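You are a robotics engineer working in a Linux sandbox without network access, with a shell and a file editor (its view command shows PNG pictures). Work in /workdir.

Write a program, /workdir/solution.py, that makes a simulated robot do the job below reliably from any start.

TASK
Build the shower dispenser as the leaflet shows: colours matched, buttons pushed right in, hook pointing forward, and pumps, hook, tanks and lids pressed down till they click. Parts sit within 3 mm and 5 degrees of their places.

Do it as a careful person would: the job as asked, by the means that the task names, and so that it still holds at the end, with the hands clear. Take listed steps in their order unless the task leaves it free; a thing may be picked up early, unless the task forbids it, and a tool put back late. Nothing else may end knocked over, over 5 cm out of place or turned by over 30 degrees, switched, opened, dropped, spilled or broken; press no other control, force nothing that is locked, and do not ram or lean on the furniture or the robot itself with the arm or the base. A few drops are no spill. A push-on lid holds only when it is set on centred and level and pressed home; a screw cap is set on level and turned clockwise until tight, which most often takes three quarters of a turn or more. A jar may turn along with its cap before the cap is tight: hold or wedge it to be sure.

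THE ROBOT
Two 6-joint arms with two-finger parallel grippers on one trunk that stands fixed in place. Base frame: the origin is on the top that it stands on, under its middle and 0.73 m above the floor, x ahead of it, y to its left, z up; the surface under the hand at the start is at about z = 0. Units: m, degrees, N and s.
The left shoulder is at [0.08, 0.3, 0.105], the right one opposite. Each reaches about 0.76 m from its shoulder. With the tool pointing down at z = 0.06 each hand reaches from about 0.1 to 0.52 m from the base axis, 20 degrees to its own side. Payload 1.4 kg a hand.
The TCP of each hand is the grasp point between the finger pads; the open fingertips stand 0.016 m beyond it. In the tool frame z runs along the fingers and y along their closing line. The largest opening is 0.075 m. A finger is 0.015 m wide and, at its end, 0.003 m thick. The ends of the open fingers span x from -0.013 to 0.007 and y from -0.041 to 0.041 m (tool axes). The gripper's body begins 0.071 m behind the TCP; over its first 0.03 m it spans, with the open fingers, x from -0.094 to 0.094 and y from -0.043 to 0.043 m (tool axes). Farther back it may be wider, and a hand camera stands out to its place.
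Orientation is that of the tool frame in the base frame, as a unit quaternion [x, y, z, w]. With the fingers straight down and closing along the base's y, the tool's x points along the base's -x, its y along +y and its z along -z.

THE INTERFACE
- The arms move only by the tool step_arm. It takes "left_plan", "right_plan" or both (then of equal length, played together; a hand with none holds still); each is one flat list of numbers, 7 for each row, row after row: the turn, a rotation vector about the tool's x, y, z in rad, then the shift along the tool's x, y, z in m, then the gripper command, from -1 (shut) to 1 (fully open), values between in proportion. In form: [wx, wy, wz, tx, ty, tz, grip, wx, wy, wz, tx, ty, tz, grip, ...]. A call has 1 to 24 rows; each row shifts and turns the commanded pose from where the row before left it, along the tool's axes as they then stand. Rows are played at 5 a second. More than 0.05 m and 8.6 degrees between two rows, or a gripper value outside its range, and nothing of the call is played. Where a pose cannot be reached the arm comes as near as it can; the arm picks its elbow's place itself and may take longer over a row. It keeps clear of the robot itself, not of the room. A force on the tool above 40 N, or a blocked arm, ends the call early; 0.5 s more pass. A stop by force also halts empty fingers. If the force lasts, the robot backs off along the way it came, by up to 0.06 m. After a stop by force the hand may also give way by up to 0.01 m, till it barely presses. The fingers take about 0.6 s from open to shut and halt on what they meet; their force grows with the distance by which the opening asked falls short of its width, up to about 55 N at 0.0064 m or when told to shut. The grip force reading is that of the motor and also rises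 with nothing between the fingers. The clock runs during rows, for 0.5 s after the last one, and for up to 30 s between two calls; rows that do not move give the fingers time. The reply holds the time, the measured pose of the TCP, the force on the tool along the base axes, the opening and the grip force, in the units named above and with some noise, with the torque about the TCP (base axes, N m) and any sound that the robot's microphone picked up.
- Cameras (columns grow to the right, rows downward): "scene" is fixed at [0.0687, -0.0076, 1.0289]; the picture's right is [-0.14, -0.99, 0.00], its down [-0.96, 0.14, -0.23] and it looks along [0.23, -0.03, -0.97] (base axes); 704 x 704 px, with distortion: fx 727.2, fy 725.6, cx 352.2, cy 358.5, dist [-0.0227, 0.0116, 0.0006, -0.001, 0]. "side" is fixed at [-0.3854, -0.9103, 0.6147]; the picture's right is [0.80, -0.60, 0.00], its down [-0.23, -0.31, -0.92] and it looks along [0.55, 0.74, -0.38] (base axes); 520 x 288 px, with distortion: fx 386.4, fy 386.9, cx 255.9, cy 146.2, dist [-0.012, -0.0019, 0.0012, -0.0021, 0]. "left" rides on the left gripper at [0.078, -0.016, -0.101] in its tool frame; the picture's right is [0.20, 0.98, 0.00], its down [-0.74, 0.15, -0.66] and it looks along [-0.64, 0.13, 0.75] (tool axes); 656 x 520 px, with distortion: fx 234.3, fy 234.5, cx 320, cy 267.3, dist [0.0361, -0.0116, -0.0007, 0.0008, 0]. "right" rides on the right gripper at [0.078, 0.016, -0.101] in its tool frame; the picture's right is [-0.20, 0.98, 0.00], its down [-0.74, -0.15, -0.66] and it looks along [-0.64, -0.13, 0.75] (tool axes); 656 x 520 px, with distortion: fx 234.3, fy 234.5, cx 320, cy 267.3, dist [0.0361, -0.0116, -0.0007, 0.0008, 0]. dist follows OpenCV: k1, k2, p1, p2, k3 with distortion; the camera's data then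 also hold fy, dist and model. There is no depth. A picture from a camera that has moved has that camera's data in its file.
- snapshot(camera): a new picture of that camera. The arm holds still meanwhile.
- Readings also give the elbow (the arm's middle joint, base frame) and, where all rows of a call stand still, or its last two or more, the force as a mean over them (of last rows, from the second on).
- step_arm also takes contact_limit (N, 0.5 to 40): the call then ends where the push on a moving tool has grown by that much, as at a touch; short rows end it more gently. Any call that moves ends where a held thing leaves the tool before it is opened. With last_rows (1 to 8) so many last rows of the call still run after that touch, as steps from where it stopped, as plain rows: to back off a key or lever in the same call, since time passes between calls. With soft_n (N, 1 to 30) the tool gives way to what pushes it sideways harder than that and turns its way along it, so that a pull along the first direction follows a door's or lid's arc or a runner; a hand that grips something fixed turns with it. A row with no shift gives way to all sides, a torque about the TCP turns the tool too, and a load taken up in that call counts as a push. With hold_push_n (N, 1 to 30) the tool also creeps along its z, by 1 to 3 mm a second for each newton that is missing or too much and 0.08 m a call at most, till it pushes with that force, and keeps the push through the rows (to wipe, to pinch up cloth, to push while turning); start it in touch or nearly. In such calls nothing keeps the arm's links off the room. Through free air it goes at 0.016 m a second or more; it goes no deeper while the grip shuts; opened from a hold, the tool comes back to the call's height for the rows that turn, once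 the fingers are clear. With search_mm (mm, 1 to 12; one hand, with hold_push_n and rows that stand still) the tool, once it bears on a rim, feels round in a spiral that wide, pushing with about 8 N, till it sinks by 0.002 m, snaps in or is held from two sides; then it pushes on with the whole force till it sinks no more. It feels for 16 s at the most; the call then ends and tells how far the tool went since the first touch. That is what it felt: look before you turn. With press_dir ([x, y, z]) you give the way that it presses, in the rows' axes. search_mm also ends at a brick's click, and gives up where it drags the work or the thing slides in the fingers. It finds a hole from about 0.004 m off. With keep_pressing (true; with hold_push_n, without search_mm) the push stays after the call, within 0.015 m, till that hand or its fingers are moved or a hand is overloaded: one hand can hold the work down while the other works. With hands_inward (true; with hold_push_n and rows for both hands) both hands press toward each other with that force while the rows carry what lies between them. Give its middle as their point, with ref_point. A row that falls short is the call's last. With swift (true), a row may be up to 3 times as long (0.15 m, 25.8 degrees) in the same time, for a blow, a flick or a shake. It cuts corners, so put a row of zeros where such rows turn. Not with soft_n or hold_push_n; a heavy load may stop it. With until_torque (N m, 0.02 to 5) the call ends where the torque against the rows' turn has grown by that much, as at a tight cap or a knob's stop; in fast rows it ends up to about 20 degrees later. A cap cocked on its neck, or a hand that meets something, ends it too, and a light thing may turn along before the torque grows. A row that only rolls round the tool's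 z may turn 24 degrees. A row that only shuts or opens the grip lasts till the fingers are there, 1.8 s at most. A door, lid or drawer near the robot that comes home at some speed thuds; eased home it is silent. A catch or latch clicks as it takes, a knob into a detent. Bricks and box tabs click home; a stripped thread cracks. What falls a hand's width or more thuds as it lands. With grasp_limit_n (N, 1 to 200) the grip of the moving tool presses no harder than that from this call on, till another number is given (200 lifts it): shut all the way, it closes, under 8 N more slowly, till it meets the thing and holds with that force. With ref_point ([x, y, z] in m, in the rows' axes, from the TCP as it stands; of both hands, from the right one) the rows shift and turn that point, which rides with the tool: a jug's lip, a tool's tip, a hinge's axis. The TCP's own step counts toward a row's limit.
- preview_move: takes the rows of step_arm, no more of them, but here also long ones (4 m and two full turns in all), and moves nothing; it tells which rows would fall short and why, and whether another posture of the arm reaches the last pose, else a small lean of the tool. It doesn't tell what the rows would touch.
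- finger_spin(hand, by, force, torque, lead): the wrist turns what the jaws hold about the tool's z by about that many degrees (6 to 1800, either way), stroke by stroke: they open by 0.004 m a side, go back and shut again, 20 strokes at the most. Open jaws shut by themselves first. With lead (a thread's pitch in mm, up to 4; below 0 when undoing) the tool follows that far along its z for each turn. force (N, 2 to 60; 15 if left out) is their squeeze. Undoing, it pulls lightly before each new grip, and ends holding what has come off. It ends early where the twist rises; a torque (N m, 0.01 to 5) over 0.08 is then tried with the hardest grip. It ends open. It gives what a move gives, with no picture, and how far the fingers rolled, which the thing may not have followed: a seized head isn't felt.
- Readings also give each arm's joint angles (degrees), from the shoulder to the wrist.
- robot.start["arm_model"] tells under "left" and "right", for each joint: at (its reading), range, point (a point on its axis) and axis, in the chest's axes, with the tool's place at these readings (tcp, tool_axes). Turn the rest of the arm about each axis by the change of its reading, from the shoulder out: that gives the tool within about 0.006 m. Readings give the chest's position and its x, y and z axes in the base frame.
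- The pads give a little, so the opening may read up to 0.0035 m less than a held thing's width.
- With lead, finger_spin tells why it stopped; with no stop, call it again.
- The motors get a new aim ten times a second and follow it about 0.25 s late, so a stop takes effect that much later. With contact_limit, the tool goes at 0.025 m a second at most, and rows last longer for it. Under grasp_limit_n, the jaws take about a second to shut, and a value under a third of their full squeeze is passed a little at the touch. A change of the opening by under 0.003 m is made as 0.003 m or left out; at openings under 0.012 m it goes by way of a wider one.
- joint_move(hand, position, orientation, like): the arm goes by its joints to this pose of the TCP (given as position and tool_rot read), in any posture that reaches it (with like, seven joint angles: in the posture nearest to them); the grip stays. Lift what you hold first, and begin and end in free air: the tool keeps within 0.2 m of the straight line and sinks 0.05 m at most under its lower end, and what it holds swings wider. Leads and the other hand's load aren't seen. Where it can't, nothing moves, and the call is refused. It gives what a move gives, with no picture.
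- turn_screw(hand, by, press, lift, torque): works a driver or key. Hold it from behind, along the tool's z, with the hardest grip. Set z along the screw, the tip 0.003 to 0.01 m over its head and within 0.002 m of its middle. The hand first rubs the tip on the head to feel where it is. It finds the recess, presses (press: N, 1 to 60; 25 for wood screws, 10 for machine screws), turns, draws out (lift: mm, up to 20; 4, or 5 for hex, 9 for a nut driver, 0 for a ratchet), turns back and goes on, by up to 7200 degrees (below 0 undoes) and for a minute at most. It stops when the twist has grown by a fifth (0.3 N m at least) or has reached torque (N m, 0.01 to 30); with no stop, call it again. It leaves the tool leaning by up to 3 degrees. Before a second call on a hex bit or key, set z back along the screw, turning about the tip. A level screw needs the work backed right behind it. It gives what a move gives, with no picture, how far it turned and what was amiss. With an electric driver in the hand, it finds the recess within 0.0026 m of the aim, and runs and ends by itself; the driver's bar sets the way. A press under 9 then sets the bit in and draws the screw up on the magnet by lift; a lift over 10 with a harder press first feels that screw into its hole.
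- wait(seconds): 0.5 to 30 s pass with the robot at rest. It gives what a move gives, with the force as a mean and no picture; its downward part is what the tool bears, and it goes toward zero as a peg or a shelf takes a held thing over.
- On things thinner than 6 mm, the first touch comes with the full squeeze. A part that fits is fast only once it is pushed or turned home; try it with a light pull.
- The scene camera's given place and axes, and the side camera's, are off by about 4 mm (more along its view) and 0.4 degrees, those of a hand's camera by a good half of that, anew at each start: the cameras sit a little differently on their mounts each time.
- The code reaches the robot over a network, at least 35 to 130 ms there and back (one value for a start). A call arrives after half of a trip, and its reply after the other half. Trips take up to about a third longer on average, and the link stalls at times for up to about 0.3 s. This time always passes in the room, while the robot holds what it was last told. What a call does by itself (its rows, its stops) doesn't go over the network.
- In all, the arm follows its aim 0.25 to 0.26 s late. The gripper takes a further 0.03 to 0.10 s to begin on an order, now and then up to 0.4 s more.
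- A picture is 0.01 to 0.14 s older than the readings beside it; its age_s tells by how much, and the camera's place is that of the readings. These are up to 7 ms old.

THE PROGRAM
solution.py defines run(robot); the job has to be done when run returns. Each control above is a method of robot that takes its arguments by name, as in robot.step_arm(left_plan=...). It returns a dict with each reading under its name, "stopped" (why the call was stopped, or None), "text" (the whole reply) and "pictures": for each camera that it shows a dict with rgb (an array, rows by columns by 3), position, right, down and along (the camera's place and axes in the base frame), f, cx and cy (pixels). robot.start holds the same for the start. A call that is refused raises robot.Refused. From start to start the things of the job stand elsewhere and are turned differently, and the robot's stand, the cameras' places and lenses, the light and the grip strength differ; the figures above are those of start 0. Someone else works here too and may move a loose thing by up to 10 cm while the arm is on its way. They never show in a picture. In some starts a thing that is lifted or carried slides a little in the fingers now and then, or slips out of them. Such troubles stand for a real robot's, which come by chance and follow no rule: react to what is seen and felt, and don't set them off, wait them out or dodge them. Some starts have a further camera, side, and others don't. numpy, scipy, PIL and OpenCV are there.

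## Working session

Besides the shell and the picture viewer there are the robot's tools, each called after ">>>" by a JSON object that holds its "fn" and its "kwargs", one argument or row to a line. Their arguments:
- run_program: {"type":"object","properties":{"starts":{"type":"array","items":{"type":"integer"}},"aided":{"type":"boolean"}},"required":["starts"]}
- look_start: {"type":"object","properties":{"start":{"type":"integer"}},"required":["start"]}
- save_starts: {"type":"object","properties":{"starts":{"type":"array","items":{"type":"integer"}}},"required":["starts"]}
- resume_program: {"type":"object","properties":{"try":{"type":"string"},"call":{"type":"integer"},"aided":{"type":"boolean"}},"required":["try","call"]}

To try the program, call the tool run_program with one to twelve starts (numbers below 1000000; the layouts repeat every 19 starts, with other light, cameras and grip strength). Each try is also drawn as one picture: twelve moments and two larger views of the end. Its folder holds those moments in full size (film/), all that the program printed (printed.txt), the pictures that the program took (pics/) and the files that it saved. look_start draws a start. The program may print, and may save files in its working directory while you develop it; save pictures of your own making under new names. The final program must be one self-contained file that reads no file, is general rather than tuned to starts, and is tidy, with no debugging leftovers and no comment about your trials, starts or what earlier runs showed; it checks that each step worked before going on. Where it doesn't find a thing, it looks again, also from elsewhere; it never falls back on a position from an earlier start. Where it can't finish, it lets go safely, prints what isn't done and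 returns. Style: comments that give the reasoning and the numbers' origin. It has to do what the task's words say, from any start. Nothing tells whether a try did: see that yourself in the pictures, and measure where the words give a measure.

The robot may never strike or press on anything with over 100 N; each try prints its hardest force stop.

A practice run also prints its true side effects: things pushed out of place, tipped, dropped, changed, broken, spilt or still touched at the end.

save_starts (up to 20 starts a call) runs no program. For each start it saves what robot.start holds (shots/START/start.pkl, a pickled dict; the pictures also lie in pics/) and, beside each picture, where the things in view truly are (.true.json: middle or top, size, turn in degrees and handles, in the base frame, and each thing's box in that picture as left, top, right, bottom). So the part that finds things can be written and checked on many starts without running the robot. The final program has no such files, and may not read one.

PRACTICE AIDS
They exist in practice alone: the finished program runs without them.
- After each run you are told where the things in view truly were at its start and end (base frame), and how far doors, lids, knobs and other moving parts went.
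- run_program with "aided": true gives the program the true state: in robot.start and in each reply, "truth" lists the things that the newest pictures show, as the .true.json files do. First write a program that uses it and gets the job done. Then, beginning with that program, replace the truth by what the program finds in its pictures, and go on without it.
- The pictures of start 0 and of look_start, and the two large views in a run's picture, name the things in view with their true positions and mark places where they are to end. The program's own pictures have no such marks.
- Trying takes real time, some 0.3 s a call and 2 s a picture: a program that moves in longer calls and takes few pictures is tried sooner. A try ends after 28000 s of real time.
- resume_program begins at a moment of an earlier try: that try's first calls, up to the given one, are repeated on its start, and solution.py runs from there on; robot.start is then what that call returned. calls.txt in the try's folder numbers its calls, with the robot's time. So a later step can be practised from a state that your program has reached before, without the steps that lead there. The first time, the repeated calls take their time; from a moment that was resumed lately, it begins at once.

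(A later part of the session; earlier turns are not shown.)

```bash
cd /workdir; cat src/c_vision.py src/d_space.py
```

```text
# --------------------------------------------------------------------------
# Vision: fitting a shape's edges to pictures.
# --------------------------------------------------------------------------

def soft(value, width):
    return 1 / (1 + np.exp(np.clip(-value / width, -20, 20)))


def sample(image, pixels):
    """Bilinear look-up of an n x m array of pixels."""
    return cv2.remap(image, pixels.astype(np.float32), None, cv2.INTER_LINEAR,
                     borderMode=cv2.BORDER_REPLICATE)


def given_pose(picture):
    axes = np.array([picture["right"], picture["down"], picture["along"]]).T
    return rigid(Rotation.from_matrix(axes).as_matrix(), picture["position"])


class View:
    """A picture, its camera's pose, and how much each pixel has each look."""

    def __init__(self, picture, pose, solids=()):
        self.pose, self.solids = pose, list(solids)
        self.rgb = picture["rgb"].astype(np.float32)
        self.focal = np.array([picture["f"], picture.get("fy", picture["f"])])
        self.centre = np.array([picture["cx"], picture["cy"]])
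        self.lens = np.array(picture.get("dist", np.zeros(5)), float)
        self.size = np.array(self.rgb.shape[1::-1])
        # Ratios of the channels stay put when the light changes. As logarithms
        # (red / green, blue / green), the board is at (0.31, -0.16).
        red, green, blue = np.log(cv2.GaussianBlur(self.rgb, (0, 0), 0.7) + 8).transpose(2, 0, 1)
        u, v, level = red - green, blue - green, (red + green + blue) / 3
        board = (abs(u - 0.31) < 0.12) & (abs(v + 0.16) < 0.12) & (abs(level - 4.45) < 0.45)
        middle = 4.5
        if board.mean() > 0.02:
            u, v = u - np.median(u[board]) + 0.31, v - np.median(v[board]) - 0.16
            middle = np.median(level[board])
        # The limits lie between white (0.05, 0) and each colour with the lamp's glare on it.
        tints = np.array([np.minimum(v - u - 0.16, -u - 0.03), np.minimum(u - 0.15, u + 1.5 * v - 0.26),
                          np.minimum(-u, -v) - 0.06])
        grey = soft(0.23 - u + v, 0.05) * soft(-tints.max(0), 0.035)
        # A part tints the white beside it, so its own fuller colour must count for more.
        colours = list(soft(tints, 0.035) * np.clip(0.7 + tints, 0.7, 1.2))
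        bright = soft(level - middle - 0.2, 0.1)
        brown = soft(u - 0.22, 0.03) * soft(-v, 0.03) * soft(middle + 0.5 - level, 0.1)
        # A pump is told from the board by its hue, and from grey things by its brightness.
        black, white = grey * (1 - bright), grey * bright
        self.looks = np.array(colours + [2 * level, -2 * level, grey, black, brown, soft(-v - 0.8, 0.05),
                                         0.8 * (black - level), 0.5 * (white + grey + level), 2 * level],
                              np.float32)
        # How much a step in brightness, either way, counts for an edge of each look.
        self.blind = 1.0 * (np.array(LOOKS) == "crease")

    def project(self, points):
        local = (points - self.pose[:3, 3]) @ self.pose[:3, :3]
        flat = local[..., :2] / np.maximum(local[..., 2:], 0.01)
        x, y = flat[..., 0], flat[..., 1]
        k1, k2, p1, p2, k3 = self.lens
        r2 = np.minimum(x * x + y * y, 3.6)  # the lens model folds back beyond the corners
        gain = 1 + r2 * (k1 + r2 * (k2 + r2 * k3))
        bent = np.stack([x * gain + 2 * p1 * x * y + p2 * (r2 + 2 * x * x),
                         y * gain + 2 * p2 * x * y + p1 * (r2 + 2 * y * y)], -1)
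        return bent * self.focal + self.centre

    def at_height(self, pixels, z):
        """Where the rays of these pixels meet a level plane."""
        flat = cv2.undistortPoints(((pixels - self.centre) / self.focal).reshape(-1, 1, 2),
                                   np.eye(3), self.lens)[:, 0]
        rays = np.c_[flat, np.ones(len(flat))] @ self.pose[:3, :3].T
        eye = self.pose[:3, 3]
        return eye + rays * ((z - eye[2]) / np.minimum(rays[:, 2], -1e-3))[:, None]

    def scale(self, point):
        """Pixels per metre at a point."""
        return self.focal[0] / np.maximum((point - self.pose[:3, 3]) @ self.pose[:3, 2], 0.03)

    def outline(self, corners):
        """A mask of what a convex thing with these corners covers."""
        pairs = np.array(list(itertools.combinations(corners, 2)))
        points = np.linspace(pairs[:, 0], pairs[:, 1], 12).reshape(-1, 3)
        points = points[unit(points - self.pose[:3, 3]) @ self.pose[:3, 2] > 0.3]
        mask = np.zeros(self.size[::-1], np.uint8)
        if len(points) > 2:
            cv2.fillConvexPoly(mask, cv2.convexHull(np.rint(self.project(points)).astype(np.int32)), 1)
        return mask

    def blobs(self, look, z, allowed, least=0.5):
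        """Patches of a look, laid on a level plane: their points and areas."""
        mask = (self.looks[LOOKS.index(look)] > least).astype(np.uint8) & allowed
        mask = cv2.morphologyEx(mask, cv2.MORPH_OPEN, np.ones((3, 3), np.uint8))
        for contour in cv2.findContours(mask, cv2.RETR_LIST, cv2.CHAIN_APPROX_NONE)[0]:
            if cv2.contourArea(contour, oriented=True) < 0:  # the others are holes
                points = self.at_height(contour[:, 0].astype(float), z)
                yield points, cv2.contourArea(points[:, :2].astype(np.float32))

    def sees(self, points, solids=()):
        """Which points are in the picture, with no solid in front of them."""
        pixels, eye = self.project(points), self.pose[:3, 3]
        seen = ((pixels > 3) & (pixels < self.size - 4)).all(1)
        seen &= (points - eye) @ self.pose[:3, 2] > 0.02
        for planes in self.solids + list(solids):
            start = planes[:, :3] @ eye + planes[:, 3]
            rate = (points[seen] - eye) @ planes[:, :3].T
            share = -start / np.where(abs(rate) < 1e-12, 1e-12, rate)
            enter = np.where(rate < 0, share, 0).max(1)
            leave = np.where(rate >= 0, share, 1).min(1)
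            seen[seen] = np.maximum(enter, 0) >= np.minimum(leave, 1)
        return seen

    def edges(self, shape, pose, solids=()):
        """The edge samples in sight: numbers, points, pixels and inward normals."""
        to_eye = unit(carry(inverse(pose), self.pose[None, :3, 3]) - shape.points)
        least = np.where(shape.hidden.any(1), 0, 0.15)  # marks blur at a grazing angle
        # An edge seen end on covers few pixels, so it keeps only as few of its samples.
        kept = np.arange(len(least)) * 0.618 % 1 < 1.25 * across(shape.along, to_eye)
        index = np.flatnonzero(kept & ((shape.face * to_eye).sum(1) > least)
                               & ((shape.hidden * to_eye).sum(1) <= 0))
        points = carry(pose, shape.points[index])
        seen = self.sees(points, list(solids) + placed(shape, pose, -0.4 * MM))
        index, points = index[seen], points[seen]
        pixels = self.project(points)
        along, inward = (self.project(points + 1e-4 * way[index] @ pose[:3, :3].T) - pixels
                         for way in (shape.along, shape.inward))
        normals = unit(along[:, ::-1] * [-1, 1])
        return index, points, pixels, normals * np.sign((normals * inward).sum(1))[:, None]

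    def contrast(self, looks, pixels, normals, reach):
        """How much more of its look lies inside each edge than outside it."""
        inner, outer = (np.clip(np.rint(pixels + way * reach * normals), 0, self.size - 1).astype(int)
                        for way in (1, -1))
        step = self.looks[looks, inner[..., 1], inner[..., 0]] - self.looks[looks, outer[..., 1], outer[..., 0]]
        if self.blind[looks].any():
            plain = self.looks[-1, inner[..., 1], inner[..., 0]] - self.looks[-1, outer[..., 1], outer[..., 0]]
            step = np.where(self.blind[looks], np.maximum(step, self.blind[looks] * np.minimum(abs(plain), 1)), step)
        return np.clip(step, -0.5, 1)

    def search(self, looks, pixels, normals, reach):
        """The offset of the best edge along each normal, and its strength (0 to 1)."""
        offsets = np.arange(-round(2 * reach), round(2 * reach) + 1) / 2
        line = pixels[:, None] + offsets[:, None] * normals[:, None]
        across = normals[:, None]
        step = length(sample(self.rgb, line + across / 2) - sample(self.rgb, line - across / 2))
        match = sum(self.contrast(looks[:, None], line, across, r) for r in (1.6, 2.8)) / 2
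        strength = np.clip(1.3 * match, 0, 1) * np.minimum(1.3 * step / (step + 10), 1)
        peak = (step[:, 1:-1] >= step[:, 2:]) & (step[:, 1:-1] > step[:, :-2])
        strength = strength[:, 1:-1] * peak
        best = (strength * np.exp(-0.5 * (offsets[1:-1] / reach) ** 2)).argmax(1)
        row = np.arange(len(best))
        a, b, c = (step[row, best + k] for k in range(3))
        fine = np.clip(0.5 * (a - c) / np.minimum(a - 2 * b + c, -1e-6), -1, 1)
        return offsets[best + 1] + fine / 2, strength[row, best]

    def slopes(self, points, normals, frame):
        """Pixels that each edge moves along its normal for a twist in `frame`."""
        local = (points - self.pose[:3, 3]) @ self.pose[:3, :3]
        pull = normals * self.focal / local[:, 2:]
        pull = np.c_[pull, -(pull * local[:, :2]).sum(1) / local[:, 2]]
        pull = pull @ self.pose[:3, :3].T @ frame[:3, :3]
        return np.c_[np.cross(carry(inverse(frame), points), pull), pull]


def placed(shape, pose, grow=1.5 * MM):
    """A shape's solids at a pose, as planes."""
    back = inverse(pose)
    return [planes @ back - [0, 0, 0, grow] for planes in shape.solids]


@dataclass
class Fit:
    pose: np.ndarray
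    score: float        # the share of the edges in sight that were found in place
    count: int          # edge samples in sight
    weight: np.ndarray  # what the pictures tell of a twist in the fit's frame (1 / covariance)

    @property
    def merit(self):
        """The edges explained, beyond the 0.3 of them that chance may give."""
        return (self.score - 0.3) * self.count


def fit(views, shape, guess, sigma, frame=None, solids=()):
    """The pose of a shape that is off `guess` by about `sigma`, a twist in `frame`."""
    frame = shift(guess[:3, 3]) if frame is None else frame
    local = inverse(frame) @ guess
    rng = np.random.default_rng(0)

    def sightings(six):
        pose = frame @ twist(six) @ local
        found = [(view, *view.edges(shape, pose, solids)) for view in views]
        return [entry for entry in found if len(entry[1])]

    def doubt(found, sigma):
        """By how many pixels the edges may be off."""
        return max([np.sqrt(((view.slopes(points, normals, frame) * sigma) ** 2).sum(1).mean())
                    for view, _, points, _, normals in found], default=0)

    # Far off, nearest edges mislead: draw poses and keep the best, in rounds.
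    six, width = np.zeros(6), sigma
    found = sightings(six)
    for _ in range(7):
        off = doubt(found, width)
        if off < 1.5:
            break
        draws = six + width * np.r_[np.zeros((1, 6)), rng.normal(size=(300, 6))]
        poses, merit = frame @ twist(draws) @ local, -0.7 * ((draws / sigma) ** 2).sum(1)
        for view, index, points, _, normals in found:
            pick = rng.permutation(len(index))[:200]
            pixels = view.project(carry(poses, shape.points[index[pick]]))
            widest = np.maximum(5 * MM * view.scale(points[pick, None]), 5)  # within the narrower marks
            for reach in (2, np.clip(off / 2, 3, widest)):
                merit += view.contrast(shape.look[index[pick]], pixels, normals[pick], reach).sum(1) / 2
        best = draws[np.argsort(-merit)[:15]]
        six, width = best[:7].mean(0), 0.25 * width + 0.75 * best.std(0)
        found = sightings(six)

    # Then Gauss-Newton on the distances to the edges, searching ever nearer.
    weight, hits = np.zeros((6, 6)), [np.zeros(0)]
    for reach in (6, 4, 3, 2.5, 2, 2):
        if not found:
            break
        # Close by, the 0.25 mm to which a shape is known count for more than the blur.
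        coarse = np.concatenate([np.hypot(0.95, 0.35 * MM * view.scale(points))
                                 for view, _, points, _, _ in found])
        reach = min(reach, 2 + 2 * doubt(found, sigma))
        slope, offset, strength = (np.concatenate(column) for column in zip(*[
            (view.slopes(points, normals, frame),
             *view.search(shape.look[index], pixels, normals, reach * np.median(coarse) ** 2))
            for view, index, points, pixels, normals in found]))
        slope, offset, step = slope / coarse[:, None], offset / coarse, np.zeros(6)
        for _ in range(4):
            miss = offset - slope @ step
            trust = strength / (1 + (miss / (reach / 4)) ** 2) / (reach / 3) ** 2
            weight = slope.T @ (trust[:, None] * slope)
            step = np.linalg.solve(weight + np.diag(sigma ** -2.0),
                                   slope.T @ (trust * offset) - six / sigma ** 2)
        hits = [strength * np.exp(-0.5 * ((offset - slope @ step) / 0.8) ** 2)]
        six = untwist(twist(step) @ twist(six))
        found = sightings(six)
    hits = hits[0]
    return Fit(frame @ twist(six) @ local, hits.sum() / max(len(hits), 1), len(hits), weight)


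def sweep(view, shape, poses, span, solids=()):
    """Slide a shape over the table from each pose; the best places, likeliest first."""
    step = 3 * MM if max(span) < 0.06 else 5 * MM
    slides = np.stack(np.meshgrid(*(np.arange(-s, s + MM, step) for s in span)), -1).reshape(-1, 2)
    results = []
    for pose in poses:
        index, points, pixels, normals = view.edges(shape, pose, solids)
        if len(index) < 12:
            continue
        pick = np.unique(np.linspace(0, len(index) - 1, 90).astype(int))
        rates = np.array([view.project(points[pick] + MM * way) - pixels[pick] for way in (X, Y)]) / MM
        moved = pixels[pick] + np.tensordot(slides, rates, 1)
        reach = max(2, step * view.scale(pose[:3, 3]))
        merit = view.contrast(shape.look[index[pick]], moved, normals[pick], reach).mean(1)
        # Of two equal matches, the one that explains more edges is the likelier.
        results.append((merit.max() * len(index) ** 0.3, shift([*slides[merit.argmax()], 0]) @ pose))
    return [pose for _, pose in sorted(results, key=lambda result: -result[0])]


# --------------------------------------------------------------------------
# Room to move: the arm is a set of balls, and everything else a set of boxes.
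# --------------------------------------------------------------------------

def hand_balls():
    """Rows of x, y, z, radius in the tool frame, and which finger carries each ball."""
    rows = []
    # A finger is a wedge: z, its thickness there, and x of its slanting back edge.
    for z, thick, back in ((14.5, 3.3, -7), (7, 4.5, -14), (-2, 6, -21), (-11, 7.5, -29),
                           (-22, 12, -38), (-35, 17.5, -48), (-52, 25, -60)):
        radius = thick / 2
        rows += [(x, side * radius, z, radius, side) for side in (1, -1)
                 for x in np.linspace(back + radius, 6 - radius, 3)]
    # The rest is padded by 4 mm or more, as the pose is less sure far from the TCP.
    rows += [(x, y, -80, 21, 0) for x in (-78, -52, -27, -3) for y in (-26, 0, 26)]  # palm
    rows += [(-44, 0, z, 38, 0) for z in (-115, -145, -175)]                         # roll motor
    rows += [(x, 0, -118, 22, 0) for x in (15, 45)]                                  # camera's stalk
    rows = np.array(rows)
    return rows[:, :4] * MM, rows[:, 4]


HAND_BALLS, FINGER_OF_BALL = hand_balls()
FORE_BALLS = np.array([(0, 0, z, 0.045) for z in (0.1, 0.15, 0.2, 0.25)])
WRIST_BALLS = np.array([(x, 0, WRIST, 0.04) for x in (-0.045, 0, 0.045)])
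CAMERA_RADIUS = 26 * MM
NO_LOAD = np.zeros((0, 4))
LEVER = np.array([0.4, 0.4, 0.35, 0.25, 0.2, 0.1])  # about how far a radian moves the hand


def hand_points(gap):
    return HAND_BALLS[:, :3] + np.multiply.outer(np.multiply.outer(gap / 2, FINGER_OF_BALL), Y)


def box(low, high, frame=np.eye(4)):
    """A box, as its middle's pose and half sizes, from two corners in mm."""
    low, high = np.multiply(low, MM), np.multiply(high, MM)
    return frame @ shift((low + high) / 2), (high - low) / 2


def box_gaps(points, radii, boxes):
    """The least gap between sets of balls (... x n x 3) and each box: ... x boxes."""
    flat = np.ascontiguousarray(points.reshape(-1, 3).T, np.float32)
    back = inverse(np.array([pose for pose, _ in boxes])).astype(np.float32)
    gaps = []
    for frame, (_, half) in zip(back, boxes):
        out = abs(frame[:3, :3] @ flat + frame[:3, 3:]) - half[:, None].astype(np.float32)
        gap = np.sqrt((np.maximum(out, 0) ** 2).sum(0)) + np.minimum(out.max(0), 0)
        gaps.append((gap.reshape(points.shape[:-1]) - radii).min(-1))
    return np.stack(gaps, -1)


def arm_balls(base, q, gap, load=NO_LOAD):
    """Middles and radii of the balls of a hand, its load, its wrist and its forearm."""
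    _, fore, wrist, tool = links(base, q)
    groups = [(tool, hand_points(gap)), (tool, load[:, :3]), (wrist, WRIST_BALLS[:, :3]),
              (fore, FORE_BALLS[:, :3])]
    return (np.concatenate([carry(frame, middles) for frame, middles in groups], -2),
            np.concatenate([HAND_BALLS, load, WRIST_BALLS, FORE_BALLS])[:, 3])


def route(start, goal, room, rng):
    """Joint waypoints from start to goal, or None: a roadmap whose edges are tried lazily."""
    def far(a, b):
        return length((a - b) * LEVER)

    ends = np.array([start, goal])
    at_ends, least = room(ends), min(limit_gap(ends).min(), 0)

    def free(q):
        # 25 mm cover the sag and the corners that the lagging arm cuts. The ends may
        # have less, and from there the room must grow.
        need = (at_ends - 2 * MM + 0.1 * far(q[:, None], ends)).min(1)
        return (room(q) >= np.minimum(need, 25 * MM)) & (limit_gap(q) >= least)

    if free(np.linspace(start, goal, int(far(start, goal) / 0.012) + 2)).all():
        return ends
    share = np.clip(rng.uniform(-0.3, 1.3, (500, 1)), 0, 1)
    noise = rng.normal([0, -0.6, -0.3, 0.3, 0, 0], 0.6, (500, 6)) * rng.uniform(0.1, 0.9, (500, 1))
    nodes = np.clip(start + share * (goal - start) + noise, LOWEST + 3 * DEG, HIGHEST - 3 * DEG)
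    nodes = np.vstack([ends, nodes[free(nodes)][:120]])
    cost, tried = far(nodes[:, None], nodes) + 0.03, set()
    for _ in range(600):
        before = dijkstra(cost, indices=0, return_predecessors=True)[1]
        chain = [1]
        while chain[0] > 0:
            chain.insert(0, before[chain[0]])
        if chain[0] < 0:
            break
        for a, b in sorted(set(zip(chain, chain[1:])) - tried):
            tried.add((a, b))
            if not free(np.linspace(nodes[a], nodes[b], int(cost[a, b] / 0.012))).all():
                cost[a, b] = cost[b, a] = np.inf
                break
        else:
            return nodes[chain]
    return None
```

```bash
cd /workdir; cat src/f_bench.py src/g_arm.py
```

```text
# --------------------------------------------------------------------------
# The bench: where everything is, as far as the pictures have shown it.
# --------------------------------------------------------------------------

BODY, LEAFLET = body_shape(), leaflet_shape()
LEAFLET_LEAN = about(Y, 30 * DEG)
BOARD = ([-136, -347, 0], [144, 373, BOARD_TOP])
# The scene camera's pole, which leans back from its foot, and the arms' feet and columns.
POLE = [box([-50, -50, 0], [50, 50, 45]), box([-40, -40, 0], [40, 40, 110]),
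        box([-30, -30, 0], [30, 30, 700], shift(0.08 * Z) @ about(Y, -25 * DEG))]
STANDS = [box([x0, 300 * side - wide, 0], [x1, 300 * side + wide, z]) for side in (1, -1)
          for x0, x1, wide, z in ((18, 102, 112, 52), (22, 98, 38, 100))]
LEVEL = spread([0.3, 0.3, 4], [3, 3, 0.3])  # how unsure a part is that lies flat,
TIPPED = spread([7, 7, 4], [3, 3, 4])       # and one that may lean on something
FOUND = 0.42                                # true fits score 0.5 to 0.9, false ones under 0.35


def box_corners(pose, half):
    return carry(pose, block(-half, half))


class Bench:
    def __init__(self):
        self.body, self.leaflet, self.clutter = None, None, []
        self.parts = [Part(PUMP) for _ in COLOURS] + [Part(HOOK)] + [
            Part(kind, colour) for kind in (BUTTON, TANK, LID) for colour in COLOURS]

    # ----- What is where

    def others(self, *without):
        return [part for part in self.parts if part.pose is not None and part not in without]

    def ground(self):
        return [box([-500, -900, -50], [900, 900, 0]), box(*BOARD, self.body)]

    def fixtures(self):
        body = [([FRONT, -111, 0], [40.5, 111, DECK]), ([36.5, -85, 0], [40.5, 107, PLATE_TOP]),
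                ([-52, 88, 0], [53, 122, 20]), ([-52, -122, 0], [53, -88, 20])]  # the last two: its jig
        if self.leaflet is None:  # then all that is behind the board is kept clear
            leaflet = box([0, -400, 0], [150, 400, 304], self.body @ shift(0.16 * X) @ LEAFLET_LEAN)
        else:
            leaflet = box([0, -210, 0], [150, 210, 304], self.leaflet)
        return [box(*corners, self.body) for corners in body] + [leaflet] + POLE + STANDS + self.clutter

    def obstacles(self, *without):
        """Every box, the table and the board first."""
        return self.ground() + self.fixtures() + [one for part in self.others(*without)
                                                  for one in part.boxes()]

    def solids(self, *without):
        """What may hide a part."""
        return placed(BODY, self.body) + [one for part in self.others(*without)
                                          for one in placed(part.shape, part.pose)]

    def height(self, points):
        """Of the ground under these points."""
        local = carry(inverse(self.body), np.atleast_2d(points))[:, :2] / MM
        return ((local > BOARD[0][:2]) & (local < BOARD[1][:2])).all(1) * BOARD_TOP * MM

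    def seats(self, part):
        """The free places where this part belongs."""
        columns = [BAY[part.colour]] if part.colour else BAY.values() if part.kind is PUMP else [0]
        seats = [self.body @ shift(part.kind.seat + y * MM * Y) for y in columns]
        taken = [other.seat for other in self.parts if other.seat is not None and other is not part]
        return [seat for seat in seats if not any(np.allclose(seat, one) for one in taken)]

    # ----- Finding things

    def find_body(self, view):
        """Its pink stripe is tried on every pink patch of about that size."""
        stripe, fits = np.array([-29.5, BAY["pink"], DECK]) * MM, []
        for points, area in view.blobs("pink", stripe[2], np.ones(view.size[::-1], np.uint8)):
            if 200 < area / MM ** 2 < 1200:
                poses = shift(points.mean(0)) @ turns(120) @ shift(-stripe)
                fits += [fit([view], BODY, pose, spread([0.1, 0.1, 2], [4, 4, 3]))
                         for pose in sweep(view, BODY, poses, (6 * MM, 6 * MM))[:1]]
        best = max(fits, key=lambda one: one.score, default=None)
        if best is not None and best.score > FOUND:
            heading = np.arctan2(best.pose[1, 0], best.pose[0, 0])
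            self.body = shift(best.pose[:3, 3] * [1, 1, 0]) @ about(Z, heading)
        return self.body is not None

    def locate(self, view, sigma, frame):
        """Correct a view's pose by the body and the parts that are home in it."""
        shape = Shape.joined([(BODY, np.eye(4))] + [(part.shape, inverse(self.body) @ part.pose)
                                                    for part in self.parts if part.home])
        loose = [one for part in self.others() if not part.home for one in placed(part.shape, part.pose)]
        return fit([view], shape, self.body, sigma, frame, loose)

    def find_surroundings(self, view):
        """The leaflet, somewhere behind the board, and the cloth beside it."""
        poses = self.body @ shift(0.18 * X) @ about(Z, np.arange(-24, 25, 2) * DEG) @ LEAFLET_LEAN
        fits = [fit([view], LEAFLET, pose, spread([0.1, 0.5, 1.5], [5, 5, 0.3]), solids=self.solids())
                for pose in sweep(view, LEAFLET, poses, (0.06, 0.18), self.solids())[:2]]
        best = max(fits, key=lambda one: one.score, default=None)
        if best is not None and best.score > 0.3:
            self.leaflet = best.pose
        for points, area in view.blobs("yellow", 0.025, self.work_area(view)):
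            if area > 0.06 ** 2:
                middle, size, angle = cv2.minAreaRect(points[:, :2].astype(np.float32))
                # Its ragged, soft fringe may be brushed; the heap is up to 7 cm high.
                self.clutter.append((shift([*middle, 0.03]) @ about(Z, angle * DEG),
                                     np.r_[np.multiply(size, 0.4), 0.03]))

    def work_area(self, view):
        middle = self.body[1, 3]
        return view.outline(block([0.03, middle - 0.62, 0], [0.68, middle + 0.62, 0.001]))

    def unexplained(self, view):
        """The pixels of the work area that no known thing covers."""
        known = [box_corners(*one) for one in self.fixtures()[:2] + STANDS]
        known += [part.corners() for part in self.others()]
        if self.leaflet is not None:
            known.append(carry(self.leaflet, LEAFLET.corners))
        covered = np.max([view.outline(corners) for corners in known], 0)
        return self.work_area(view) & (1 - cv2.dilate(covered, np.ones((3, 3), np.uint8)))

    def lay(self, view, part, pose):
        """Move a pose along the line of sight until the part just touches the ground."""
        ray = pose[:3, 3] - view.pose[:3, 3]
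        points = carry(pose, np.vstack([part.shape.points, part.shape.corners]))
        return shift(ray * (self.height(points) - points[:, 2]).max() / min(ray[2], -0.03)) @ pose

    def level(self, view, part, guess):
        """The pose nearest to a guess in which a part lies flat, along the line of sight."""
        kind = part.kind
        ups = np.array([rest[2, :3] @ twin[:3, :3].T for rest, _ in kind.rests for twin in kind.twins])
        up = guess[:3, :3] @ ups[(ups @ guess[2, :3]).argmax()]
        righting = spin(unit(np.cross(up, Z)) * np.arccos(min(up[2], 1)))
        flat = shift(guess[:3, 3]) @ righting @ rigid(guess[:3, :3])
        rise = self.height(flat[:3, 3])[0] - carry(flat, part.shape.corners)[:, 2].min()
        ray = flat[:3, 3] - view.pose[:3, 3]
        return shift(ray * rise / min(ray[2], -0.03)) @ flat

    def over_edge(self, part, pose):
        """The way off the board, if a part lies across its edge or within 6 mm outside it."""
        beyond = (carry(inverse(self.body) @ pose, part.shape.corners)[:, None, :2] / MM
                  - np.array(BOARD)[:, :2]) * [[-1], [1]]
        if beyond.max() > 0 and beyond.max((1, 2)).min() < 6:
            return self.body[:3, :3] @ [-X, -Y, X, Y][beyond.max(0).argmax()]

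    def may_lean(self, part, pose):
        balls = part.kind.balls
        touching = box_gaps(carry(pose, balls[:, :3]), balls[:, 3], self.obstacles(part)[2:]).min() < 0
        return touching or self.over_edge(part, pose) is not None

    def refit(self, view, part, guess):
        """Fit a loose part near a guess: lying flat, unless leaning explains it better."""
        solids, level = self.solids(part), self.level(view, part, guess)
        flat = fit([view], part.shape, level, LEVEL, solids=solids)
        if not self.may_lean(part, flat.pose):
            return flat
        starts, outward = [guess], self.over_edge(part, flat.pose)
        if outward is not None:
            tilts = about(np.cross(Z, outward), np.array([10, 20, 30]) * DEG)
            starts += [self.lay(view, part, shift(flat.pose[:3, 3]) @ tilt @ rigid(flat.pose[:3, :3]))
                       for tilt in tilts]
        rough = (fit([view], part.shape, start, TIPPED, solids=solids) for start in starts)
        tipped = max((fit([view], part.shape, self.lay(view, part, one.pose), spread(2, [1.5, 1.5, 0.7]), solids=solids)
                      for one in rough), key=lambda one: one.merit)
        # A part across the board's edge is as likely to lean as not, and one that leant will still do so.
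        lead = -0.03 if apart(level, guess)[1] > 6 * DEG else 0.12 if outward is None else 0.03
        return tipped if tipped.score > flat.score + lead else flat

    def candidates(self, view, part, allowed):
        """Fits of a part to the unexplained patches of its colour, likeliest first."""
        kind, solids, fits = part.kind, self.solids(part), []
        look = part.colour or ("black" if kind is PUMP else "grey")
        face = np.prod(np.sort(2 * kind.half)[1:])
        # Pale wood is nearly grey, so patches of the hook must be grey beyond doubt.
        for points, area in view.blobs(look, BOARD_TOP * MM + kind.half.min(), allowed,
                                       0.75 if kind is HOOK else 0.5):
            if not 0.08 < area / face < 6:
                continue
            span = np.minimum(np.ptp(points[:, :2], axis=0) / 3 + kind.half.max() / 2, 0.055)
            under = self.height(points.mean(0))[0]
            for number, (rest, period) in enumerate(kind.rests):
                poses = kind.lying(rest, period, 10)
                spot = view.at_height(view.project(points.mean(0)), under + poses[0, 2, 3])[0]
                for pose in sweep(view, part.shape, shift([*spot[:2], under]) @ poses, span, solids)[:2]:
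                    found = fit([view], part.shape, pose, LEVEL, solids=solids)
                    found.score -= 0.05 * (number >= kind.usual)
                    fits.append(found)
        return sorted(fits, key=lambda one: -one.merit)

    def find_parts(self, view):
        """Look for the parts that have no place. Large ones go first and hide their pixels."""
        tried = {}
        for part in sorted(self.parts, key=lambda part: -part.kind.half.prod()):
            if part.pose is not None or part.held:
                continue
            allowed = self.unexplained(view)
            if part.name not in tried:
                tried[part.name] = self.candidates(view, part, allowed)
            fits = [one for one in tried[part.name] if one.count > 12
                    and sample(allowed, view.project(one.pose[None, None, :3, 3])).all()]
            fits = [self.refit(view, part, one.pose) for one in fits[:3] if one.merit >= 0.7 * fits[0].merit]
            best = max(fits, key=lambda one: one.merit, default=None)
            if best is not None and best.score > FOUND and best.merit > 8:
                part.pose = best.pose
            part.debug = [round(one.score, 2) for one in fits]

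    def review(self, view, close):
        """Check the loose parts in plain sight. Returns those that are nowhere in this view."""
        doubtful = {}
        for part in [part for part in self.others() if part.seat is None]:
            sight = view.sees(carry(part.pose, part.shape.points), self.solids(part)).mean()
            if sight < 0.6 or close and length(part.pose[:3, 3] - view.pose[:3, 3]) > 0.28:
                continue
            found = self.refit(view, part, part.pose)
            if close and part.kind is BUTTON:  # only from close by can its 38 mm be told from its 36 mm
                turned = self.refit(view, part, part.pose @ turns(4)[1])
                if turned.score > found.score + part.bias:
                    found = turned
                part.bias = max(part.bias, 0.08)
            part.debug = found.score
            if found.score < FOUND:
                doubtful[part], part.pose = part.pose, None
            elif close or apart(found.pose, part.pose)[0] > 5 * MM:
                part.pose = found.pose
        self.find_parts(view)
        lost = [part for part in doubtful if part.pose is None]
        for part in lost:
            part.pose = doubtful[part]
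        return lost


# --------------------------------------------------------------------------
# Driving an arm whose joints have friction and whose readings are off.
# --------------------------------------------------------------------------

READY = np.array([0, -10, 75, 75, 0, 0]) * DEG
PLAY = np.array([0.25, 0.6, 0.5, 0.6, 0.55, 0.38]) * DEG  # friction stops a joint so far short
BACKLASH = np.array([0.17, 0, 0, 0, 0, 0]) * DEG          # the base trails its motor by this
# What the readings may be off by: each joint, the base's place, and each joint
# once more for the part that changes with the posture.
ERRORS = np.r_[np.array([2, 2, 2, 3, 3, 4]) * DEG, np.array([9, 9, 3]) * MM, np.full(6, 0.25 * DEG)]
SQUEEZE = 60  # N; in a lighter grip the parts swivel at a touch
UPPER_ARM_BOXES = [box([-46, -46, -30], [46, 46, 0]), box([-34, -28, 0], [34, 28, 264])]


class Trouble(Exception):
    """A step went wrong: the job looks again and plans anew."""


class Arm:
    """Joint angles q are those of the readings; poses are true ones, in the bench's frame."""

    def __init__(self, robot, hand):
        self.robot, self.hand = robot, hand
        self.stand = np.array([0.06, 0.3 * SIDE[hand], 0.105])
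        self.parked = READY + [100 * DEG * SIDE[hand], 0, 0, 0, 0, 0]
        self.clicks, self.shunned = 0, np.zeros((0, 6))  # heard so far; postures that it failed to reach
        self.take(robot.start)
        self.mount = inverse(forward(self.stand, self.q)) @ given_pose(robot.start["pictures"][hand])
        self.errors, self.doubt, self.seen_at = np.zeros(15), np.diag(ERRORS ** 2), self.q
        self.aim, self.wanted = self.q.copy(), self.q.copy()  # as commanded, and as meant
        self.way, self.play, self.sag = np.zeros(6), PLAY.copy(), np.zeros(6)
        self.opening = FULL_GAP
        # What it holds, how wide that is, and the tool's pose in that part's frame.
        self.part, self.width, self.grasp = None, None, None

    # ----- Where it is

    def take(self, reply):
        def read(name):
            return reply[f"{self.hand}_{name}"]
        turn = Rotation.from_quat(read("tool_rot")).as_matrix()
        self.q = solve(self.stand, rigid(turn, read("position")))
        self.gap, self.force = read("finger_gap"), np.array(read("wrist_force"))
        self.clicks += any(sound in reply["text"] for sound in ("snap", "click"))

    @property
    def base(self):
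        return self.stand + self.errors[6:9]

    @property
    def offset(self):
        return self.errors[:6] + self.errors[9:]

    def tool(self):
        return forward(self.base, self.q + self.offset - BACKLASH * self.way)

    def solve(self, poses):
        return solve(self.base, poses) - self.offset

    def is_parked(self):
        return abs(self.wanted - self.parked).max() < DEG

    def load(self):
        """The balls of what it holds, in the tool frame."""
        if self.part is None:
            return NO_LOAD
        balls = self.part.kind.balls
        return np.c_[carry(inverse(self.grasp), balls[:, :3]), balls[:, 3]]

    def gaps(self, q, gap, boxes, load=NO_LOAD):
        """Between the arm, with a load, and each box; last, its own upper arm."""
        load = np.vstack([load, [*self.mount[:3, 3], CAMERA_RADIUS]])
        points, radii = arm_balls(self.base, q + self.offset, gap, load)
        front = len(HAND_BALLS) + len(load)
        upper = links(self.base, q + self.offset)[0]
        own = box_gaps(carry(inverse(upper), points[..., :front, :]), radii[:front], UPPER_ARM_BOXES)
        return np.concatenate([box_gaps(points, radii, boxes), own.min(-1, keepdims=True)], -1)

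    def outline(self):
        """Boxes round this arm, for the other one to keep clear of."""
        upper, fore, _, tool = links(self.base, self.q + self.offset)
        return [box([-50, -50, -40], [50, 50, 310], upper), box([-50, -50, 0], [50, 50, 330], fore),
                box([-100, -60, -210], [100, 60, 20], tool)]

    # ----- Learning its errors (a Kalman filter)

    def slopes(self):
        """The tool's twist for a change of each error."""
        joints = jacobian(self.q + self.offset)
        return np.hstack([joints, np.vstack([np.zeros((3, 3)), self.tool()[:3, :3].T]), joints])

    def uncertainty(self):
        """Of the tool's pose. What was learnt of another posture fades within some 25 degrees."""
        keep = np.r_[np.ones(9), np.full(6, np.exp(-length(self.q - self.seen_at) / (25 * DEG)))]
        self.errors, self.seen_at = self.errors * keep, self.q
        self.doubt = self.doubt * np.outer(keep, keep) + np.diag((1 - keep ** 2) * ERRORS ** 2)
        return np.sqrt(np.diag(self.slopes() @ self.doubt @ self.slopes().T))

    def learn(self, tool, weight):
        """Take in where a picture puts the tool."""
        # Edge samples err alike, so the fit is half as sure as it reckons.
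        noise = 4 * np.linalg.inv(weight + np.diag(spread(20, 100) ** -2.0)) + np.diag(spread(0.03, 0.1) ** 2)
        before = self.errors
        for _ in range(3):
            slopes = self.slopes()
            gain = self.doubt @ slopes.T @ np.linalg.inv(slopes @ self.doubt @ slopes.T + noise)
            miss = untwist(inverse(self.tool()) @ tool) + slopes @ (self.errors - before)
            self.errors = before + gain @ miss
        self.doubt = self.doubt - gain @ slopes @ self.doubt

    # ----- Moving

    def send(self, aims, **options):
        """Play commanded joint angles as rows."""
        chain = [self.aim]
        for aim in aims:  # rows may be 0.05 m and 8.6 degrees long
            far, turn = apart(forward(self.stand, chain[-1]), forward(self.stand, aim))
            chain += list(np.linspace(chain[-1], aim, int(max(far / 0.046, turn / (8 * DEG))) + 2)[1:])
        poses = forward(self.stand, chain)
        rows = np.c_[untwist(inverse(poses[:-1]) @ poses[1:]),
                     np.full(len(chain) - 1, 2 * self.opening / FULL_GAP - 1)]
        for first in range(0, len(rows), 24):
            plan = {f"{self.hand}_plan": rows[first:first + 24].ravel().tolist()}
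            reply = self.robot.step_arm(**plan, **options)
            self.take(reply)
            self.aim = chain[min(first + 24, len(rows))]
            if reply["stopped"] or "out of reach" in reply["text"]:
                self.give_up(f"was stopped ({reply['stopped'] or 'out of reach'})")

    def give_up(self, why):
        """Aim where the arm stands. Rows are relative, so only joint_move can make sure of that."""
        self.shunned = np.vstack([self.shunned, self.wanted])
        self.aim, self.wanted, self.sag = self.q.copy(), self.q.copy(), np.zeros(6)
        pose = forward(self.stand, self.q)
        with contextlib.suppress(self.robot.Refused):
            self.take(self.robot.joint_move(hand=self.hand, position=pose[:3, 3].tolist(),
                                            orientation=Rotation.from_matrix(pose[:3, :3]).as_quat().tolist()))
        raise Trouble(f"the {self.hand} arm {why}")

    def follow(self, path):
        """Lead each joint by its play, the way it is going, so that it keeps to the path."""
        aims = []
        for q in list(path) + [path[-1]]:
            self.way = np.clip(self.way + (q - self.wanted) / (0.15 * DEG), -1, 1)
            self.wanted = q
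            aims.append(q + self.sag + self.way * (self.play + BACKLASH))
        self.send(aims)

    def shortfall(self):
        """Of each joint after a move through free air, from which its play is learnt."""
        miss = self.wanted + BACKLASH * self.way - self.q
        if abs(miss + self.sag).max() > 3 * DEG:
            self.give_up("is held up")
        self.play = np.clip(self.play + 0.12 * miss * self.way, PLAY / 2, PLAY * 2.5)
        return miss

    def travel(self, waypoints):
        """Straight in the joints, halting at each corner, as the arm lags by a row or more."""
        path, self.sag = [], np.zeros(6)
        for a, b in zip([self.wanted, *waypoints], waypoints):
            poses = forward(self.stand, np.linspace(a, b, 11))
            far, turn = apart(poses[:-1], poses[1:])
            count = int(10 * max(far.max() / 0.03, turn.max() / (6.5 * DEG))) + 3
            share = np.linspace(0, 1, count + 1)[1:, None]
            path += list(a + (b - a) * (share + share ** 2 * (3 - 2 * share)) / 2) + [b]
        self.follow(path)
        self.shortfall()

    def aimed(self):
        return forward(self.base, self.wanted + self.offset)

    def line(self, start, goal, step):
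        """Joint angles along a straight move of the tool."""
        six = untwist(inverse(start) @ goal)
        count = int(max(length(six[3:]) / step, length(six[:3]) / (3 * DEG))) + 1
        path = self.solve(start @ twist(np.linspace(0, 1, count + 1)[:, None] * six))
        if limit_gap(path).min() < -1.5 * DEG:
            raise Trouble(f"the {self.hand} arm cannot reach along a straight move")
        return path

    def glide(self, goal, step=8 * MM):
        self.follow(self.line(self.aimed(), goal, step)[1:])

    def aside(self, goal, axis, point):
        """By how much a point of the tool is beside its place, seen along an axis."""
        return across((carry(self.tool(), point[None]) - carry(goal, point[None]))[0], axis)

    def settle(self, goal, back, axis, point, within):
        """Come to a pose from `back` of it, again and again until a point is well in line.

        A joint at rest sticks and then jumps, so small corrections fail. A run-up that
        takes every joint the same way each time ends within some 0.7 mm, and can be aimed.
        """
        for tries in range(8):
            path = self.line(shift(back) @ goal, goal, 5 * MM)
            last = path[-1] - path[-2]
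            way = np.where(abs(last) > 0.1 * DEG, np.sign(last), np.where(self.way < 0, -1, 1))
            lazy = abs(path[-1] - path[0]) < 0.7 * DEG
            start = np.where(lazy, path[-1] - 0.7 * DEG * way, path[0])
            lead_in = self.line(self.aimed(), shift(back) @ goal, 8 * MM)
            self.follow([*lead_in[1:-1], start, start, *np.where(lazy, path[-1], path)])
            self.sag += self.shortfall() / (1.5 + tries / 2)
            if self.aside(goal, axis, point) < within * (1 + tries / 8):
                break

    def bear(self, goal, way, point, force):
        """Push with a point of the tool, from as far as it has got on its line to a goal.

        A command set deeper would bend the soft wrist and push sideways. Leading each
        joint by its share of the load keeps the tool straight and the force true.
        """
        reached = (self.tool()[:3, 3] - goal[:3, 3]) @ way
        self.wanted = self.line(self.aimed(), shift(way * (reached + MM)) @ goal, 1)[-1]
        lead = leads(self.wanted + self.offset, point, force)
        aim = self.wanted + self.sag + lead * min(1, MOST_LEAD / abs(lead).max())
        self.send([*np.linspace(self.aim, aim, 4)[1:], aim, aim])

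    def ease(self):
        """Take the push off where the tool stands."""
        self.wanted, self.sag = self.q.copy(), np.zeros(6)
        self.send(np.linspace(self.aim, self.wanted, 4)[1:])

    def set_fingers(self, gap):
        """With a limit, even one above their full force, the fingers shut gently."""
        self.opening = np.clip(gap, 0, FULL_GAP)
        self.send([self.aim] * (5 if gap else 8), grasp_limit_n=SQUEEZE)
```

```bash
cd /workdir; cat src/h_plan.py
```

```text
# --------------------------------------------------------------------------
# Planning: which hand takes a part how, and whether it is set down on the way.
# --------------------------------------------------------------------------

OPENING = 7 * MM  # the least by which the fingers open beyond a part
REGRASP = 1.5     # the cost of setting a part down; a plain, roomy grasp costs about 0.3
HARDEST = 36      # N; friction takes a tenth of it, and the robot stops at 40
TIPS = block([-7, -3, 16], [6, 3, 16]) * MM  # corners of the shut fingers' end


def effort(arm, tools, path, gap, boxes):
    """What it costs to take each tool pose through shifts (steps x poses x 3); inf if it can't be."""
    q = arm.solve(shift(path) @ tools)
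    margin, cost = limit_gap(q).min(0), np.full(len(tools), np.inf)
    ok = margin > 2 * DEG
    if ok.any():
        gaps = arm.gaps(q[:, ok], np.broadcast_to(gap, ok.shape)[ok], boxes).min(0)
        # The ground's height is surer than the places of things, so it may come nearer.
        ground, things = gaps[:, :2].min(1), gaps[:, 2:].min(1)
        lean = np.arccos(np.clip(-tools[ok, 2, 2], -1, 1))
        failed = length(q[:, ok, None] - arm.shunned).min(0)
        # The robot itself may stop a hand 1.5 cm before it would touch its own arm.
        total = (2 * np.exp(-margin[ok] / (6 * DEG)) + 0.6 * (lean / (60 * DEG)) ** 2
                 + 1.5 * np.exp(-abs(ground) / (2 * MM)) + 3 * np.exp(-abs(things) / (3 * MM))
                 + 3 * np.exp(-abs(gaps[:, -1]) / (12 * MM)) + 2 * np.exp(-failed / (20 * DEG)).sum(1))
        cost[ok] = np.where(np.minimum(ground, things) > 0.3 * MM, total, np.inf)
    return cost


def nearby(boxes, point):
    """The ground, and the boxes that a hand at this point, or its arm, could touch."""
    gaps = box_gaps(point[None], 0, boxes)
    return [one for k, (one, gap) in enumerate(zip(boxes, gaps))
            if k < 2 or gap < 0.16 or box_corners(*one)[:, 2].max() > 0.09]


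class Station:
    """A pose in which a part is taken up or let go: on the ground, or part way into a seat."""

    def __init__(self, kind, pose, boxes, entry=None):
        self.kind, self.seat, self.pose = kind, None, pose
        self.out, self.lead = Z, np.zeros((0, 3))
        self.ahead = 0  # the cost that is still to come after it
        if entry is not None:
            self.seat, self.out, self.ahead = pose, -pose[:3, :3] @ kind.way, 2 * entry
            self.depth, lead = kind.entries[entry]
            self.pose = shift(self.out * (kind.travel - self.depth)) @ pose
            self.lead = self.out * self.depth + lead @ pose[:3, :3].T
        self.boxes = nearby(boxes, pose[:3, 3])

    def clear(self, tools):
        """How far a tool must draw back for its fingertips to be 25 mm clear of the part."""
        top = max((box_corners(self.pose @ pose, half) @ self.out).max() for pose, half in self.kind.boxes)
        return np.maximum(top - (carry(tools, TIPS) @ self.out).min(-1) + 25 * MM, 35 * MM)

    def options(self, arm, grasps, widths):
        """Tool poses and their costs, for each grasp and each twin of the part's pose."""
        tools = self.pose @ self.kind.twins @ grasps[:, None]
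        # No finger gets under a part, so the fingers close within 20 degrees of level.
        some = (abs(tools[..., 2, 1]) < 0.35) & (tools[..., 2, 2] < 0.1)
        cost = np.full(some.shape, np.inf)
        if some.any():
            back = np.linspace(0, self.clear(tools[some]), 4)[..., None] * self.out
            path = np.vstack([back, self.lead[:, None] + 0 * back[:1]])
            gap = np.broadcast_to(widths[:, None] + OPENING, some.shape)[some]
            cost[some] = effort(arm, tools[some], path, gap, self.boxes)
        if self.seat is not None:
            # A camera is least sure along its line of sight, so that should run the way in.
            sight = unit((tools @ arm.mount)[..., :3, 3] - self.pose[:3, 3])
            cost += (between(sight, self.out) / (60 * DEG)) ** 2 * 2.2 * MM / self.kind.slack
        return tools, cost

    def costs(self, arms):
        """For each arm and each of the kind's grasps."""
        return np.array([self.options(arm, self.kind.grasps, self.kind.widths)[1].min(1) for arm in arms])

    def opening(self, arm, tool, width):
        """The gap that leaves the fingers as much room inside as outside, up to 12 mm."""
        q = arm.solve(shift(np.linspace(0, self.clear(tool), 4)[:, None] * self.out) @ tool)
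        gaps = np.minimum(width + np.arange(OPENING, 25 * MM, MM), FULL_GAP)
        outside = arm.gaps(q[:, None] + np.zeros((len(gaps), 6)), gaps, self.boxes)
        sound = outside[..., :2].min((0, 2)) > outside[:, 0, :2].min() - 0.5 * MM
        return gaps[(np.minimum(outside[..., 2:].min((0, 2)), (gaps - width) / 2) * sound).argmax()]


class Plan:
    """The cheapest ways for a part to its seat, straight or by free places on the board.

    Given boxes to keep free, the part is only to be laid aside, anywhere outside them.
    """

    def __init__(self, bench, arms, part, keep_free=None):
        self.bench, self.arms, self.part, self.kind = bench, arms, part, part.kind
        self.boxes, self.stages = bench.obstacles(part), []
        if keep_free is None:
            self.goals = [Station(self.kind, seat, self.boxes, entry) for seat in bench.seats(part)
                          for entry in range(len(self.kind.entries))]
        else:
            self.goals = [Station(self.kind, pose, self.boxes)
                          for pose in self.places(keep_free, self.kind.rests[:self.kind.usual])]
        if not self.goals:
            raise Trouble(f"there is no place for the {part.name}")
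        # For each arm and grasp, the cost from holding the part to having it at a goal.
        self.held = np.min([goal.costs(arms) + goal.ahead for goal in self.goals], 0)

    def places(self, keep_free, rests):
        """Poses in which the part may lie on the board, at the eight roomiest spots."""
        boxes, balls = self.boxes[2:] + keep_free, self.kind.balls
        grid = np.mgrid[-110:125:10, -320:350:10, 20:21].reshape(3, -1).T
        edge = np.minimum(grid - BOARD[0], BOARD[1] - grid)[:, :2].min(1) * MM
        spots = carry(self.bench.body, grid * MM)
        room = np.minimum(box_gaps(spots[:, None], 0, boxes).min(-1), edge + 20 * MM)
        for _ in range(8):
            spot = spots[room.argmax()]
            room[length(spots - spot) < 0.09] = 0
            for rest, period in rests:
                for pose in shift([*spot[:2], BOARD_TOP * MM]) @ self.kind.lying(rest, period, 30):
                    middles = carry(pose, balls[:, :3])
                    if self.bench.height(middles).all() and box_gaps(middles, balls[:, 3], boxes).min() > 8 * MM:
                        yield pose

    def widen(self):
        """Also allow for setting the part down, up to three times."""
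        if self.stages:
            return
        self.stages = [Station(self.kind, pose, self.boxes) for pose in self.places([], self.kind.rests)]
        costs = np.array([stage.costs(self.arms) for stage in self.stages]).reshape(-1, *self.held.shape)
        for _ in range(3):
            ahead = REGRASP + (costs + self.kind.costs + self.held).min((1, 2))
            self.held = np.minimum(self.held, (costs + ahead[:, None, None]).min(0, initial=np.inf))
        for stage, cost in zip(self.stages, ahead):
            stage.ahead = cost

    def pick(self, near=None):
        """The best way to take the part: cost, arm, tool pose, grasp number and station."""
        here = Station(self.kind, self.part.pose, self.bench.obstacles(self.part))
        tools, costs = (np.array(column) for column in zip(*[
            here.options(arm, self.kind.grasps, self.kind.widths) for arm in self.arms]))
        if near is not None:  # a hand that is there already is worth something
            turn = apart(near.tool(), tools[self.arms.index(near)])[1]
            costs[self.arms.index(near)] -= 0.6 * (turn < 15 * DEG)
        if (costs.min(2) + self.held).min() > REGRASP + 1:
            self.widen()
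        costs = costs + (self.kind.costs + self.held)[..., None]
        best = np.unravel_index(costs.argmin(), costs.shape)
        return costs[best], self.arms[best[0]], tools[best], best[1], here

    def place(self, arm):
        """The station that the part goes to, as it truly lies in the hand."""
        for _ in range(2):
            choices = [(station, station.options(arm, arm.grasp[None], np.array([arm.width]))[1][0])
                       for station in self.goals + self.stages]
            station, costs = min(choices, key=lambda one: one[1].min() + min(one[0].ahead, 50))
            if np.isfinite(costs.min()):
                arm.grasp = self.kind.twins[costs.argmin()] @ arm.grasp
                return station
            self.widen()
        raise Trouble(f"there is no place for the {self.part.name}")


class Push:
    """The best pose of an arm at the end of pushing a part home, and the point that pushes."""

    def __init__(self, arm, kind, seat, boxes):
        self.arm, self.way = arm, seat[:3, :3] @ kind.way
        # The body stands loose in its jig. A push on a button that slants down by over
        # 11 degrees passes under the jig's back lip, and does not tip the body over it.
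        self.direction = unit(self.way - 0.27 * Z)
        self.width = 2 * kind.half[0] if kind is TANK else 0
        if self.width:  # a tank is open above, so it is pushed by its walls
            tools = (seat @ kind.twins[:, None] @ kind.grasps).reshape(-1, 4, 4)
            tools = tools[(tools[:, 2, 2] < -0.5) & (tools[:, 2, 3] > seat[2, 3] + 15 * MM)]
            spot, slant, self.gap = seat[:3, 3], 0, self.width + OPENING
            self.rise = (spot[2] + kind.half[2] - tools[:, 2, 3].min()) + 30 * MM
        else:
            yaw, lean, roll = np.mgrid[0:360:20, 0:75:5, 0:360:30].reshape(3, -1) * DEG
            tools = about(Z, yaw) @ about(Y, np.pi - lean) @ about(Z, roll - yaw)
            tools = tools[between(tools[:, :3, 2], self.way) < 58 * DEG]
            spot, slant, self.gap = carry(seat, -kind.nose[None])[0], between(tools[:, :3, 2], self.way), 0
            self.rise = kind.travel - kind.entries[-1][0] + 25 * MM
            # The corner or edge of the tips that leads is put on the spot.
            corners = carry(tools, TIPS)
            depth = corners @ self.way
            weight = np.exp((depth - depth.max(1, keepdims=True)) / (0.7 * MM))
            leading = (corners * weight[..., None]).sum(1) / weight.sum(1, keepdims=True)
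            tools = shift(spot - leading - self.way * (depth.max(1) - leading @ self.way)[:, None]) @ tools
        path = np.linspace(-self.rise, 0, 4)[:, None, None] * self.way + np.zeros((len(tools), 3))
        cost = effort(arm, tools, path, self.gap, nearby(boxes, spot)) + (slant / (50 * DEG)) ** 2
        points, ok = carry(inverse(tools), spot[None])[:, 0], np.isfinite(cost)
        if ok.any():
            q = arm.solve(tools[ok])
            lead = leads(q + arm.offset, points[ok], self.direction * (15 if kind is BUTTON else HARDEST))
            cost[ok] += 2 * (abs(lead).max(1) / MOST_LEAD) ** 3 + 3 * (limit_gap(q + lead) < 0)
        self.cost, self.tool, self.point = cost.min(), tools[cost.argmin()], points[cost.argmin()]

    def before(self, distance):
        return shift(-distance * self.way) @ self.tool
```

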